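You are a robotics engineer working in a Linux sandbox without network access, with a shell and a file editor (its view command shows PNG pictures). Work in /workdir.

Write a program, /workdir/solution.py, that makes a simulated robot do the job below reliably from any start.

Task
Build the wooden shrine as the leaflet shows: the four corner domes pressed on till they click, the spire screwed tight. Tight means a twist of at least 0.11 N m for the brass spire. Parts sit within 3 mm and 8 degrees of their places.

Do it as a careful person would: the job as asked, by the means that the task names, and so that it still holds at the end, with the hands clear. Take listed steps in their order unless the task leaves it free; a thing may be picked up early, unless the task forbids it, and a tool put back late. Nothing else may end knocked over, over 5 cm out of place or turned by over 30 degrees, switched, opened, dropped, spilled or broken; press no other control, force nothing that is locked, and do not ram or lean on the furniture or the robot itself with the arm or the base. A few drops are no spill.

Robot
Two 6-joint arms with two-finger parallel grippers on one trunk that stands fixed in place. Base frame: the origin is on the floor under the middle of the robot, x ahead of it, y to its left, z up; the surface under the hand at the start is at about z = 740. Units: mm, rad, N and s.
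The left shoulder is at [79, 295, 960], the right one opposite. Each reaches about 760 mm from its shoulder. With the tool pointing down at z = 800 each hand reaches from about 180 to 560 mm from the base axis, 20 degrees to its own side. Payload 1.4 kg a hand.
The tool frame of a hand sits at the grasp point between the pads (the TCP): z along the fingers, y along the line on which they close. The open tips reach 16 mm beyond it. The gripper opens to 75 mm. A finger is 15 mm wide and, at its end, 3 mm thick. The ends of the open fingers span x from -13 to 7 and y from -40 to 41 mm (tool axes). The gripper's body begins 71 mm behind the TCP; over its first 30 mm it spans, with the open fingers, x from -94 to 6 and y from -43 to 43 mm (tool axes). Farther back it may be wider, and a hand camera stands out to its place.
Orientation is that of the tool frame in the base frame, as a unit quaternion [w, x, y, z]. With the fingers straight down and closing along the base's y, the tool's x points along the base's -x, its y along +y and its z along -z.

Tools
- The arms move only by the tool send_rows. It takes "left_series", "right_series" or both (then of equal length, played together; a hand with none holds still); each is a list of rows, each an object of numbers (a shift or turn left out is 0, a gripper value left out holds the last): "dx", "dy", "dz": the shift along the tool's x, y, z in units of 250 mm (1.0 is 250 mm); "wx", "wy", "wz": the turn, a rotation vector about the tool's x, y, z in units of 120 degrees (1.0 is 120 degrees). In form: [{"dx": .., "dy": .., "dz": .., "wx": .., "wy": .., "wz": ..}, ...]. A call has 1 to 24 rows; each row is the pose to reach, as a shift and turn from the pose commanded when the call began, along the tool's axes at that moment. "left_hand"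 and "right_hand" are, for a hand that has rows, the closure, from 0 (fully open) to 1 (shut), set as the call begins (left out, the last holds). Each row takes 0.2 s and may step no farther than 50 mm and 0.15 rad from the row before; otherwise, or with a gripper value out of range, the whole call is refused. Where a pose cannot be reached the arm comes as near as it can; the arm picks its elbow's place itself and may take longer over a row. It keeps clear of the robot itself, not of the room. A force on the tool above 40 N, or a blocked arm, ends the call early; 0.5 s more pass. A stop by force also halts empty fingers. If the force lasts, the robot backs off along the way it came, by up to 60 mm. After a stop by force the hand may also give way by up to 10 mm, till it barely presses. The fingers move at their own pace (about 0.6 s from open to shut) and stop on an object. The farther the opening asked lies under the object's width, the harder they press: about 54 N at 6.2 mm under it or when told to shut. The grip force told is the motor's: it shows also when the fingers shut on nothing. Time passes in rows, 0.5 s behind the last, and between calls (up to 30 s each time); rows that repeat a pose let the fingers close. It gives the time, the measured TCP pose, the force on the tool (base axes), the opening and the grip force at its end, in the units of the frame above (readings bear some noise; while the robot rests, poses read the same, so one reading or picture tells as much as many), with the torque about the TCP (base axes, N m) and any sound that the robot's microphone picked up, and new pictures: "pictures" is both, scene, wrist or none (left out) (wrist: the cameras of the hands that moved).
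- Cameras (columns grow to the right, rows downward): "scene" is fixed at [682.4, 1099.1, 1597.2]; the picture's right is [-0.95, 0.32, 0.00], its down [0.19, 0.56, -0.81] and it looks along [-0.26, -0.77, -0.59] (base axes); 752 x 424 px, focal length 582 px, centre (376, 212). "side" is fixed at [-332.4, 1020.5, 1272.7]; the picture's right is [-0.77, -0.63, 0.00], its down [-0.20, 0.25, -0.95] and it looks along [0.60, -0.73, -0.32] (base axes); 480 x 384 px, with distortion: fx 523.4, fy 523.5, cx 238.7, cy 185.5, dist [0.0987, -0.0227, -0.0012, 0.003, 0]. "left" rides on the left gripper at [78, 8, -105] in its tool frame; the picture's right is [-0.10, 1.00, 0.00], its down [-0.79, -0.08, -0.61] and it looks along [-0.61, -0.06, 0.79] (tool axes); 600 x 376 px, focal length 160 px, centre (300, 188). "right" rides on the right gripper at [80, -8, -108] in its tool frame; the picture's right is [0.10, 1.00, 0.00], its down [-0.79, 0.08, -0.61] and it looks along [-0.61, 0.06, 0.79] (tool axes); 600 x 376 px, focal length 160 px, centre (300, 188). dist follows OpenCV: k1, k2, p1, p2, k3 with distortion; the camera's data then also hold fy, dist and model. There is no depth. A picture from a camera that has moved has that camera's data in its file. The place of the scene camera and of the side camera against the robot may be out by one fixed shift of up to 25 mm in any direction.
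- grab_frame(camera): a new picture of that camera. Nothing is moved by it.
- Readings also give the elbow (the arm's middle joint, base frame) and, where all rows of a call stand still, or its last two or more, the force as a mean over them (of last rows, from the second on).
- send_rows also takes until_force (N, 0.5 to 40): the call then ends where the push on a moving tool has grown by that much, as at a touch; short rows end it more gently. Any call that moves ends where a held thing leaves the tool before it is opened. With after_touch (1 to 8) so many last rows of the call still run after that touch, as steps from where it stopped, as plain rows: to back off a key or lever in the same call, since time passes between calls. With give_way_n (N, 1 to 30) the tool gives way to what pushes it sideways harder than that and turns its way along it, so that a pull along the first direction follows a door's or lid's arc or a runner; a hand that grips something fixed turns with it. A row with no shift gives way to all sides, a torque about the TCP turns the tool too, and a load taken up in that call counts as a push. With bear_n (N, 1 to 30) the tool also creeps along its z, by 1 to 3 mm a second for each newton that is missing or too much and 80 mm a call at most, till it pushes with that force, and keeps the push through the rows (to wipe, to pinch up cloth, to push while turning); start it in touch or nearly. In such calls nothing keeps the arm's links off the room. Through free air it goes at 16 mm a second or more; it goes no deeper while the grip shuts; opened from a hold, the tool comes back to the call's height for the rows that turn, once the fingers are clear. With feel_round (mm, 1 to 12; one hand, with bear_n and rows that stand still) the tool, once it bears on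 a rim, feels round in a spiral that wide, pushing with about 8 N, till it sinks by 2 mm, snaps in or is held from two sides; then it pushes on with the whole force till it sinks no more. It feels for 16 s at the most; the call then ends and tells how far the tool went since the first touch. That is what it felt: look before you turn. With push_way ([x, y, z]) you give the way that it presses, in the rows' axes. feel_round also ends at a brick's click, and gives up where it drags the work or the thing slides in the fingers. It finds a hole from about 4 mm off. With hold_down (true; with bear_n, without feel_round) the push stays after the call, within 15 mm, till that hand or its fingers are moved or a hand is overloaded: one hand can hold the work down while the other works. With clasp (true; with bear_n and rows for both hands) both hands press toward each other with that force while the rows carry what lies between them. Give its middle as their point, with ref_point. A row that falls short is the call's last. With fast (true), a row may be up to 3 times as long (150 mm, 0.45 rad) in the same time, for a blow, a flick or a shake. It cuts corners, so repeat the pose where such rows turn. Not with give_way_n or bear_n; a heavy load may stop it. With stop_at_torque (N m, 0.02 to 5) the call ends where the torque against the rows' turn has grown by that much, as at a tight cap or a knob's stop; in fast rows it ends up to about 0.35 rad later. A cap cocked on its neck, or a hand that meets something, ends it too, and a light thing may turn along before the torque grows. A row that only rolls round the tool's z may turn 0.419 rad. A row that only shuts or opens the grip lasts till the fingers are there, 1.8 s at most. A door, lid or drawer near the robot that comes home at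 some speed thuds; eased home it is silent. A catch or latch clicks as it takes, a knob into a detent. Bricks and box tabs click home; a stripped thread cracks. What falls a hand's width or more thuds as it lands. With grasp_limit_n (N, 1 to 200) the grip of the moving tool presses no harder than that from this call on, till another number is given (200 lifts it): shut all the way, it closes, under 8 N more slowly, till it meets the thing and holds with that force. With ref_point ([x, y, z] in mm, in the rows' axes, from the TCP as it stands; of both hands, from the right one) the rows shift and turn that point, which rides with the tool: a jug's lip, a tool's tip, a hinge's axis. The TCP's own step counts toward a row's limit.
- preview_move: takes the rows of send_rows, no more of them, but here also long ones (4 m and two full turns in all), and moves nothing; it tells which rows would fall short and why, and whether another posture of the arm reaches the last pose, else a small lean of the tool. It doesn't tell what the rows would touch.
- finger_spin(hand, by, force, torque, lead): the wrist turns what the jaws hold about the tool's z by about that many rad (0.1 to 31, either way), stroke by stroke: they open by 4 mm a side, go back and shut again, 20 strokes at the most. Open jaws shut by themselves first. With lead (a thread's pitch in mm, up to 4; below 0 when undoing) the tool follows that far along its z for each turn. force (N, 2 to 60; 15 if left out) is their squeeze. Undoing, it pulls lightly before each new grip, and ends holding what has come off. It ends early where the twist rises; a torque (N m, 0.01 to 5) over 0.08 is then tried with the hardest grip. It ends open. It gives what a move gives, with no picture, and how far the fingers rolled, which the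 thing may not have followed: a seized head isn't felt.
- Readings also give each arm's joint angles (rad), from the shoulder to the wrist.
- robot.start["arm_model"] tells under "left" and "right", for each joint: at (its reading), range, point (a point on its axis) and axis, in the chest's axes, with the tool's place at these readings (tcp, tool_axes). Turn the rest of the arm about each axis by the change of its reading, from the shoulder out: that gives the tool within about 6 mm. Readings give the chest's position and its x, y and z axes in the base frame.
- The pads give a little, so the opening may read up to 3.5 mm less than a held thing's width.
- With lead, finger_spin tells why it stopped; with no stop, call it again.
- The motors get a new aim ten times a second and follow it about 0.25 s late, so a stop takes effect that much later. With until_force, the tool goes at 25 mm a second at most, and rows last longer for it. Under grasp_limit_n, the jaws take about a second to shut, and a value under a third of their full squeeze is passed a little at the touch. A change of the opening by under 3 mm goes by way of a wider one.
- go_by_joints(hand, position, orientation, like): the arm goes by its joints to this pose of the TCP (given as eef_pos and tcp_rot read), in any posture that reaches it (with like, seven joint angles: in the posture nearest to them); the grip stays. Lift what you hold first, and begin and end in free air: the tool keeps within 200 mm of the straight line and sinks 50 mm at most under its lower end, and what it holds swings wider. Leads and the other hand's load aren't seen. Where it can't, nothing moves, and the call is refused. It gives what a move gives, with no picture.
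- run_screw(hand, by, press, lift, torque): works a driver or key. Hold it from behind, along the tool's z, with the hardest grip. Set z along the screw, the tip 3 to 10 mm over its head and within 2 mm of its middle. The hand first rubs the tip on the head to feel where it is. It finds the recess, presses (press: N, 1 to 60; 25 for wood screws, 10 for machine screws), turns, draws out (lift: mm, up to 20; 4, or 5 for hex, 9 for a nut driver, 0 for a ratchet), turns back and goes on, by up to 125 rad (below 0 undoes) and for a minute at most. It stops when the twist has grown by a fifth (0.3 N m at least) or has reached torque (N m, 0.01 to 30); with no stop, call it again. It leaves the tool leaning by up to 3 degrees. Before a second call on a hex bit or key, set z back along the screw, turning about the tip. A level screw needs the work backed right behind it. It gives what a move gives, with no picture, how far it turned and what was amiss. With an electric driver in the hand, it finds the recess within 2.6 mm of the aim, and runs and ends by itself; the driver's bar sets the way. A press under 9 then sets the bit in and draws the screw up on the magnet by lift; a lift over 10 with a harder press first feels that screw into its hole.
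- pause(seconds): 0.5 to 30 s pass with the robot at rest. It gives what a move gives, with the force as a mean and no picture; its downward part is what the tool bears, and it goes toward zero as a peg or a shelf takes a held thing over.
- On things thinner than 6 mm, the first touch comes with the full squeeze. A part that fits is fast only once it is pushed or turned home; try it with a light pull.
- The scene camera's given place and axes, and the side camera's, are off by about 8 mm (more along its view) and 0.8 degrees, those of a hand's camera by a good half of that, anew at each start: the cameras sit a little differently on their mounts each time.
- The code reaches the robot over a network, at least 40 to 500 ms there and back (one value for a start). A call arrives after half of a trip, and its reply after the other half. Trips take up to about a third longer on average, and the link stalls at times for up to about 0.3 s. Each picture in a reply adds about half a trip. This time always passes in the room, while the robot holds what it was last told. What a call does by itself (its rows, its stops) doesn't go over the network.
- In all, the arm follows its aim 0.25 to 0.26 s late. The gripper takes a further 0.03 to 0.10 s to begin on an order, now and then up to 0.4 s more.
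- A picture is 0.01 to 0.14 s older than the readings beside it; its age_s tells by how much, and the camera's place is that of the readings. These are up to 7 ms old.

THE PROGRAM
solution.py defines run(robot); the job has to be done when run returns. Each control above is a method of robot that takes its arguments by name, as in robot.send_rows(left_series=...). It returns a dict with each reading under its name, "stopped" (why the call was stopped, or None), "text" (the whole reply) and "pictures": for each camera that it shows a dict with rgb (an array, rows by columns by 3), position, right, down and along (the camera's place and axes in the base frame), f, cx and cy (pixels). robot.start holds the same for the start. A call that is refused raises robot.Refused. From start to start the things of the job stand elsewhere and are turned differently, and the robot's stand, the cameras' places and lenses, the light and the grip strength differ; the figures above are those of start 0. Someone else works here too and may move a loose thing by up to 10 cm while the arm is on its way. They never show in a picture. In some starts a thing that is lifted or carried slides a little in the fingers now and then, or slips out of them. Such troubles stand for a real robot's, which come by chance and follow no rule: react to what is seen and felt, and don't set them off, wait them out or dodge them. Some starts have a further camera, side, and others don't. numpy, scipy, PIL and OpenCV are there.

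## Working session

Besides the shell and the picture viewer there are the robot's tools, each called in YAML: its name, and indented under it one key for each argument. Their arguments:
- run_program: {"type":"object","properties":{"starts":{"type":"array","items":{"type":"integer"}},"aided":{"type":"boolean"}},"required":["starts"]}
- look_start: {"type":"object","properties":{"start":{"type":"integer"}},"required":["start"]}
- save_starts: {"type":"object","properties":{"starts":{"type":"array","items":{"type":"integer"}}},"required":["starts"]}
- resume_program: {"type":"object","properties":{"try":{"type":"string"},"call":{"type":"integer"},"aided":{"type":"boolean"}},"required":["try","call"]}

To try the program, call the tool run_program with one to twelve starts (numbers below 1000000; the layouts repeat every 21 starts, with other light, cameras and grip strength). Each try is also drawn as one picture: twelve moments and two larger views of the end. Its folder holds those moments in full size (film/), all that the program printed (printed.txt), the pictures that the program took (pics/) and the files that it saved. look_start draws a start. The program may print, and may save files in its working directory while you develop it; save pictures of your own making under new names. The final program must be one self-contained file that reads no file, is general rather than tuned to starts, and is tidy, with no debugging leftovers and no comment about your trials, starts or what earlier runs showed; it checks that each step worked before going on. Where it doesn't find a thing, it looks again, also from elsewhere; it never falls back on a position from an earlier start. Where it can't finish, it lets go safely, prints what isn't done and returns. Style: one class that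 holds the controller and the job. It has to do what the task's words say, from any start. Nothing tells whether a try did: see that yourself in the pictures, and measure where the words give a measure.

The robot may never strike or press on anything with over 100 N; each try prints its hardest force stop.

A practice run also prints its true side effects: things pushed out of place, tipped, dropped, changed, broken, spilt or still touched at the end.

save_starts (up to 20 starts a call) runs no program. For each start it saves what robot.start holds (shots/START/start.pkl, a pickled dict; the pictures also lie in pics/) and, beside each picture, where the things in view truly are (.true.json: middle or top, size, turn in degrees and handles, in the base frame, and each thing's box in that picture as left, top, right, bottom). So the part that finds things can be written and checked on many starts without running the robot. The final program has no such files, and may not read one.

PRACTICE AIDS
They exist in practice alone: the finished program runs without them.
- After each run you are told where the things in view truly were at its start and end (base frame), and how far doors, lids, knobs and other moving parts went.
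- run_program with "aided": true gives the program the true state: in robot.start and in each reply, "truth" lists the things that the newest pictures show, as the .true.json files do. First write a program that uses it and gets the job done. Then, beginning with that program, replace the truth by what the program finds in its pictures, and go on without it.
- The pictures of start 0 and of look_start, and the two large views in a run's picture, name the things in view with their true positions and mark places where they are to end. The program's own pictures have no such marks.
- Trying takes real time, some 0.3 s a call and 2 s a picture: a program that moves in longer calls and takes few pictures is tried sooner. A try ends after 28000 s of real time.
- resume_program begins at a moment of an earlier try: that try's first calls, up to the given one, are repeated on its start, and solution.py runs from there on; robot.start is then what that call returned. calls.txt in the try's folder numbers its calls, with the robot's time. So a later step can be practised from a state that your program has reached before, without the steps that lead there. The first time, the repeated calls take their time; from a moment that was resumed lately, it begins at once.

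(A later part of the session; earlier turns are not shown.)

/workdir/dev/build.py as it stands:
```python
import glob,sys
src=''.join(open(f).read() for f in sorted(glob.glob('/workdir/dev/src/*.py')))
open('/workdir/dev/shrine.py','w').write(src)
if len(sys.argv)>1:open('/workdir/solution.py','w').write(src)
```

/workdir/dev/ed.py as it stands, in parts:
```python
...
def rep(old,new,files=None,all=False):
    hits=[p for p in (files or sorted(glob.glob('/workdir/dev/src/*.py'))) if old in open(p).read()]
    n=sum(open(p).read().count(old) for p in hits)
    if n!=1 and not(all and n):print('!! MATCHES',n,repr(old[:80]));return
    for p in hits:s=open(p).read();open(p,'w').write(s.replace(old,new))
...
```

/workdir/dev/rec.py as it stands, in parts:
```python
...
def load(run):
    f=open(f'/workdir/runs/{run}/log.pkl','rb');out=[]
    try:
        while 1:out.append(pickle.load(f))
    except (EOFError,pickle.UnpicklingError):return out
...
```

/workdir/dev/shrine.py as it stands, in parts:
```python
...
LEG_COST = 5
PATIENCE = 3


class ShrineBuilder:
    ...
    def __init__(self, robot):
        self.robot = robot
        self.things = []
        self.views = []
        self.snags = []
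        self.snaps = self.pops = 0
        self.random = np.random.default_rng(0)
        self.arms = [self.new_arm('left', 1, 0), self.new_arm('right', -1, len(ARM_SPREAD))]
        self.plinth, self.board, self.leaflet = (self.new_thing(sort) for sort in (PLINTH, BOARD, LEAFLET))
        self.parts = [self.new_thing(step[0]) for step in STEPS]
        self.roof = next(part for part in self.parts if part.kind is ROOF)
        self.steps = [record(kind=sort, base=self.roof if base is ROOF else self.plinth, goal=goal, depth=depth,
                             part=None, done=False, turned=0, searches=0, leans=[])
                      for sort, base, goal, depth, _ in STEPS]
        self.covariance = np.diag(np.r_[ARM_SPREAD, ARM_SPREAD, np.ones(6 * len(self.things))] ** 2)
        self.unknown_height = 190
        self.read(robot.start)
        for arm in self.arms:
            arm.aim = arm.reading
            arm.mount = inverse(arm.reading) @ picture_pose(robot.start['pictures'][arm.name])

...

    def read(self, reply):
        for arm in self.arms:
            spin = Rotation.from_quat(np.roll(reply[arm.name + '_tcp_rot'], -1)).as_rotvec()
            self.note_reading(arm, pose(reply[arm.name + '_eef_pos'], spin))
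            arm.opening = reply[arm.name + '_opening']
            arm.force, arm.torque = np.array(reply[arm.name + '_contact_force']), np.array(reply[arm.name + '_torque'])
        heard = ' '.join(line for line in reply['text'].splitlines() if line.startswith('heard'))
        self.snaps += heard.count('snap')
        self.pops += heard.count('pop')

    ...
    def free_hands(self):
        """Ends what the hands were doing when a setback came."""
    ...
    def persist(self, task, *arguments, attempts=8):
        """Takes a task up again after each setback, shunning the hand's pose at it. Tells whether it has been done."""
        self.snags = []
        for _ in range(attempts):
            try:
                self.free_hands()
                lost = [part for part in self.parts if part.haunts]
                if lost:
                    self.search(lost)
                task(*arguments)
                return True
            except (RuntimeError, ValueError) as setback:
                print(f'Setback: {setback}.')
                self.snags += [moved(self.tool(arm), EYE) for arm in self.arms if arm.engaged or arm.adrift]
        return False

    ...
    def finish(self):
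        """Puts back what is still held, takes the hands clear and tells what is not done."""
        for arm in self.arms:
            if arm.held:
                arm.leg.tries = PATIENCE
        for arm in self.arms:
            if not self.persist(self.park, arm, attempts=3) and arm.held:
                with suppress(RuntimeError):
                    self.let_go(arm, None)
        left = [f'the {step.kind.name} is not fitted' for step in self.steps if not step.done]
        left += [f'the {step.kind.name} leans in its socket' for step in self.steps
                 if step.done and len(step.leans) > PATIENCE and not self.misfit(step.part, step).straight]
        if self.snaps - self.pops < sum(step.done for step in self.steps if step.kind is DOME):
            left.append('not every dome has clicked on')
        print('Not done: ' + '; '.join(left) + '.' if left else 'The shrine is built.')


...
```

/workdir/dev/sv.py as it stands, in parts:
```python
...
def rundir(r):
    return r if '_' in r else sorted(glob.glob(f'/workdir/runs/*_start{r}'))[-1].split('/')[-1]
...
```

View /workdir/v/ends.png

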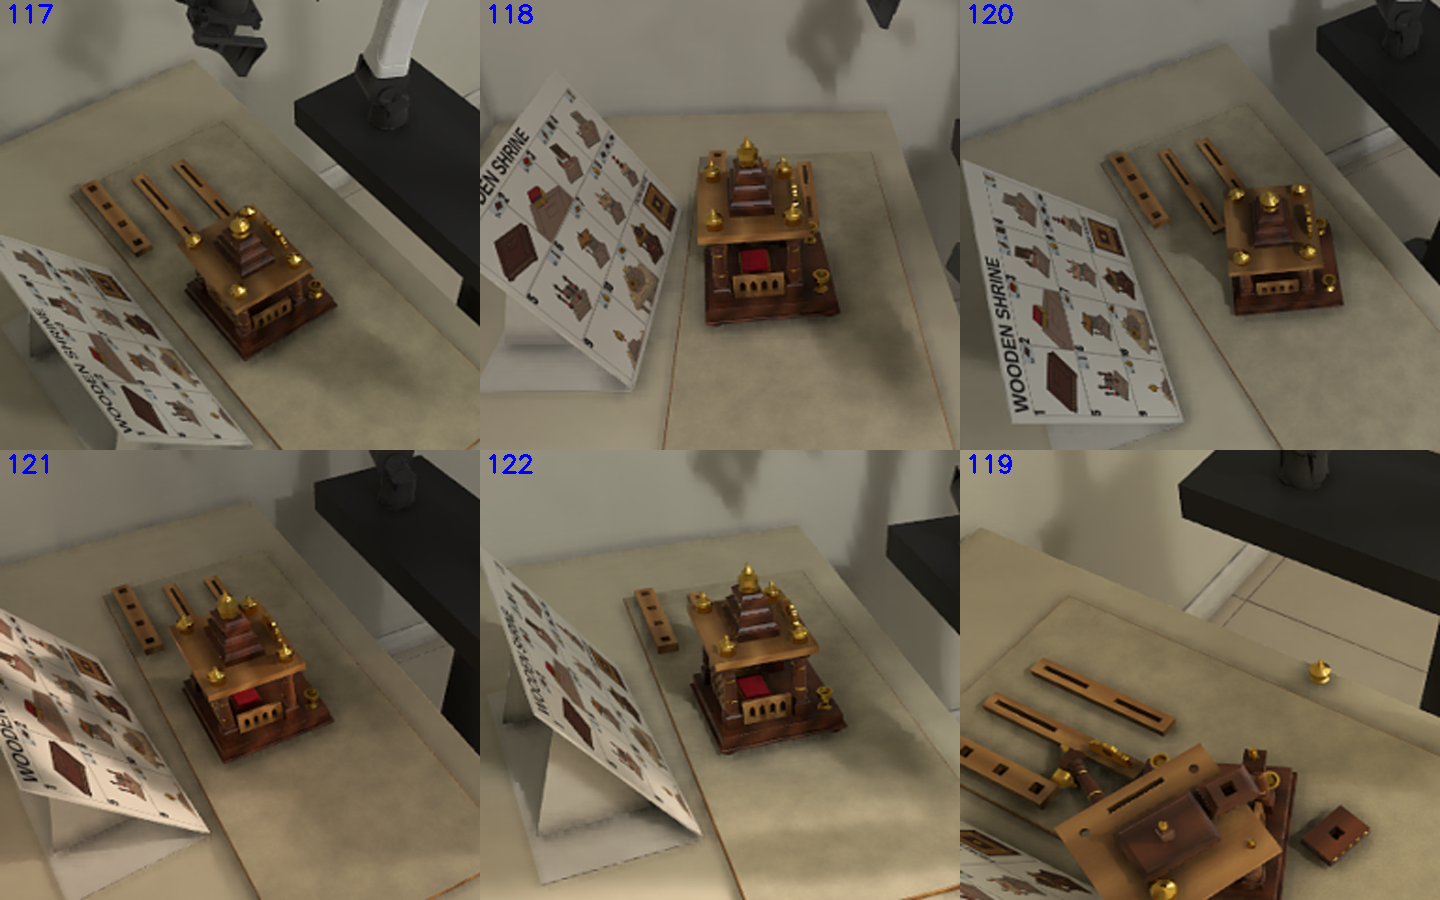

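View /workdir/runs/041_start119/film.png

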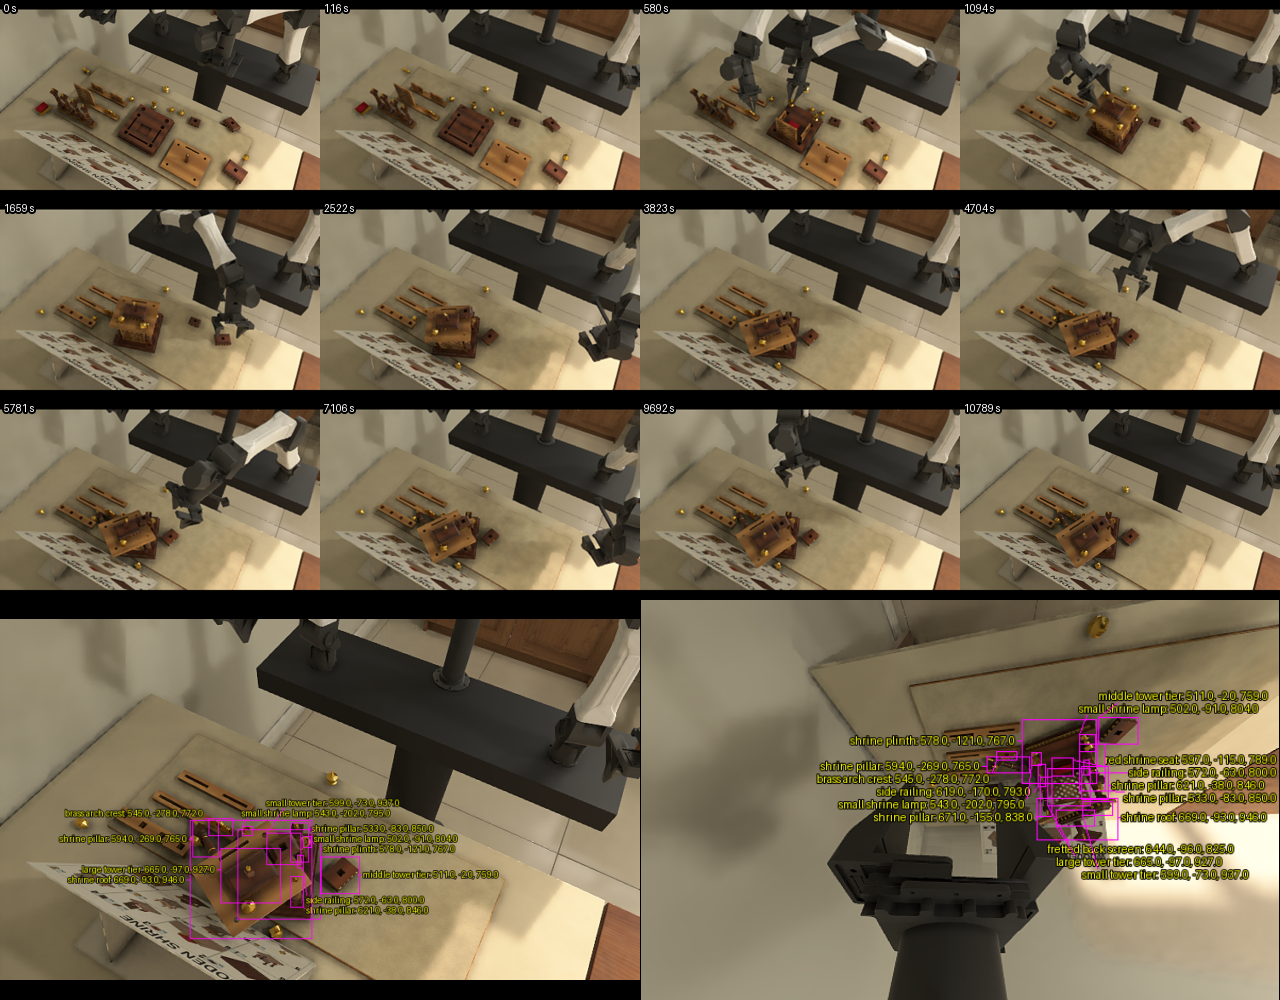

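```bash
cd /workdir/dev; cp ../solution.py solution_041.py; cat > e7.py <<'E'
from ed import *
rep("PATIENCE = 3\n","PATIENCE = 3\nTIME_LIMIT = 3000\n")
rep("""    def read(self, reply):
""","""    def read(self, reply):
        self.clock = reply['clock']
""")
rep("""        self.read(robot.start)
""","""        self.read(robot.start)
        self.deadline = self.clock + TIME_LIMIT
""")
rep("""        for _ in range(attempts):
            try:
                self.free_hands()
""","""        for _ in range(attempts):
            if self.clock > self.deadline:
                break
            try:
                self.free_hands()
""")
rep('''tells what is not done."""
''','''tells what is not done."""
        self.deadline = np.inf
''')
E
python3 e7.py; python3 build.py; diff solution_041.py shrine.py
timeout 60 python3 - <<'E'
from sv import *
import glob
n=m=j=0
for d in glob.glob('/workdir/runs/03[1248]_start*'):
    try:L=load(d)
    except Exception:continue
    for a,r in L:
        if 'left_eef_pos' in r:n+=1;m+='clock' in r;j+='orientation' in str(a)
print('replies',n,'with clock',m,'go_by_joints',j)
E
timeout 120 python3 -u fk.py 032_start84 2>&1 | tail -2 | cut -c1-200
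sed -i 's/^TIME_LIMIT = 3000/TIME_LIMIT = 200/' shrine.py; timeout 100 python3 -u fk.py 032_start84 2>&1 | tail -2 | cut -c1-260; python3 build.py
```

```text
645a646
> TIME_LIMIT = 3000
667a669
>         self.deadline = self.clock + TIME_LIMIT
889a892
>         self.clock = reply['clock']
2059a2063,2064
>             if self.clock > self.deadline:
>                 break
2103a2109
>         self.deadline = np.inf
replies 0 with clock 0 go_by_joints 0
032_start84 25s clock 643 R4 pil:11  is tight after 0.11 turns, at a twist of 0.33 N m. e is built.
032_start84 11s clock 223 R4 pil:11  the pillar is not fitted; the pillar is not fitted; the roof is not fitted; the dome is not fitted; the dome is not fitted; the dome is not fitted; the dome is not fitted; the large tier is not fitted; the middle tier is no
```

```bash
cd /workdir/dev; cat rec.py | head -40; timeout 100 python3 - <<'E'
from sv import *
import glob
n=m=j=0
for d in sorted(glob.glob('/workdir/runs/03[124]_start*')):
    L=load(rundir(d.split('/')[-1]))
    for a,r in L:
        if 'left_eef_pos' in r:n+=1;m+='clock' in r;j+='orientation' in str(a)
print('replies',n,'with clock',m,'go_by_joints',j)
E
```

```text
import pickle,cv2,numpy as np,time
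class Recorder:
    def __init__(s,robot):
        s.r=robot;s.start=robot.start;s.Refused=robot.Refused;s.f=open('log.pkl','wb');s.n=0;s.put({},robot.start);s.last=robot.start
    def put(s,a,r):
        r=dict(r);r['pictures']={k:{**p,'rgb':cv2.imencode('.png',np.asarray(p['rgb']),[cv2.IMWRITE_PNG_COMPRESSION,1])[1]} for k,p in (r.get('pictures') or {}).items()}
        pickle.dump((a,r),s.f);s.f.flush()
    def send_rows(s,**a):
        if s.last['clock']>getattr(s,'limit',1e9):raise TimeoutError('out of time')
        s.last=r=s.r.send_rows(**a);s.n+=1;s.put(a,r);return r
    def grab_frame(s,**a):
        s.n+=1;r=s.r.grab_frame(**a);s.put(a,{**s.last,**r});return r
def load(run):
    f=open(f'/workdir/runs/{run}/log.pkl','rb');out=[]
    try:
        while 1:out.append(pickle.load(f))
    except (EOFError,pickle.UnpicklingError):return out
def dec(r):
    r=dict(r);r['pictures']={k:{**p,'rgb':cv2.imdecode(p['rgb'],1)} for k,p in r['pictures'].items()};return r
class Replay:
    class Refused(Exception):pass
    def __init__(s,run):s.log=load(run);s.n=0;s.start=s.last=dec(s.log[0][1])
    def send_rows(s,**a):
        s.n+=1
        if s.n>=len(s.log):raise SystemExit('log ends')
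        b,r=s.log[s.n]
        if set(a)!=set(b):raise SystemExit(f'diverged at {s.n} {set(a)} {set(b)}')
        s.last=dec(r);return s.last
    grab_frame=send_rows
def _gbj(s,**a):
    s.last=r=s.r.go_by_joints(**a);s.n+=1;s.put(a,r);return r
Recorder.go_by_joints=_gbj;Replay.go_by_joints=Replay.send_rows
replies 35048 with clock 35048 go_by_joints 23
```

```bash
cd /workdir/dev; python3 build.py x; cd ..; diff dev/solution_041.py solution.py; python3 -c "import solution; print(solution.TIME_LIMIT, solution.run)"; grep -cE 'open\(|pickle|truth|dbg' solution.py
```

```text
645a646
> TIME_LIMIT = 3000
667a669
>         self.deadline = self.clock + TIME_LIMIT
889a892
>         self.clock = reply['clock']
2059a2063,2064
>             if self.clock > self.deadline:
>                 break
2103a2109
>         self.deadline = np.inf
3000 <function run at 0x7fc478e89f80>
0
```

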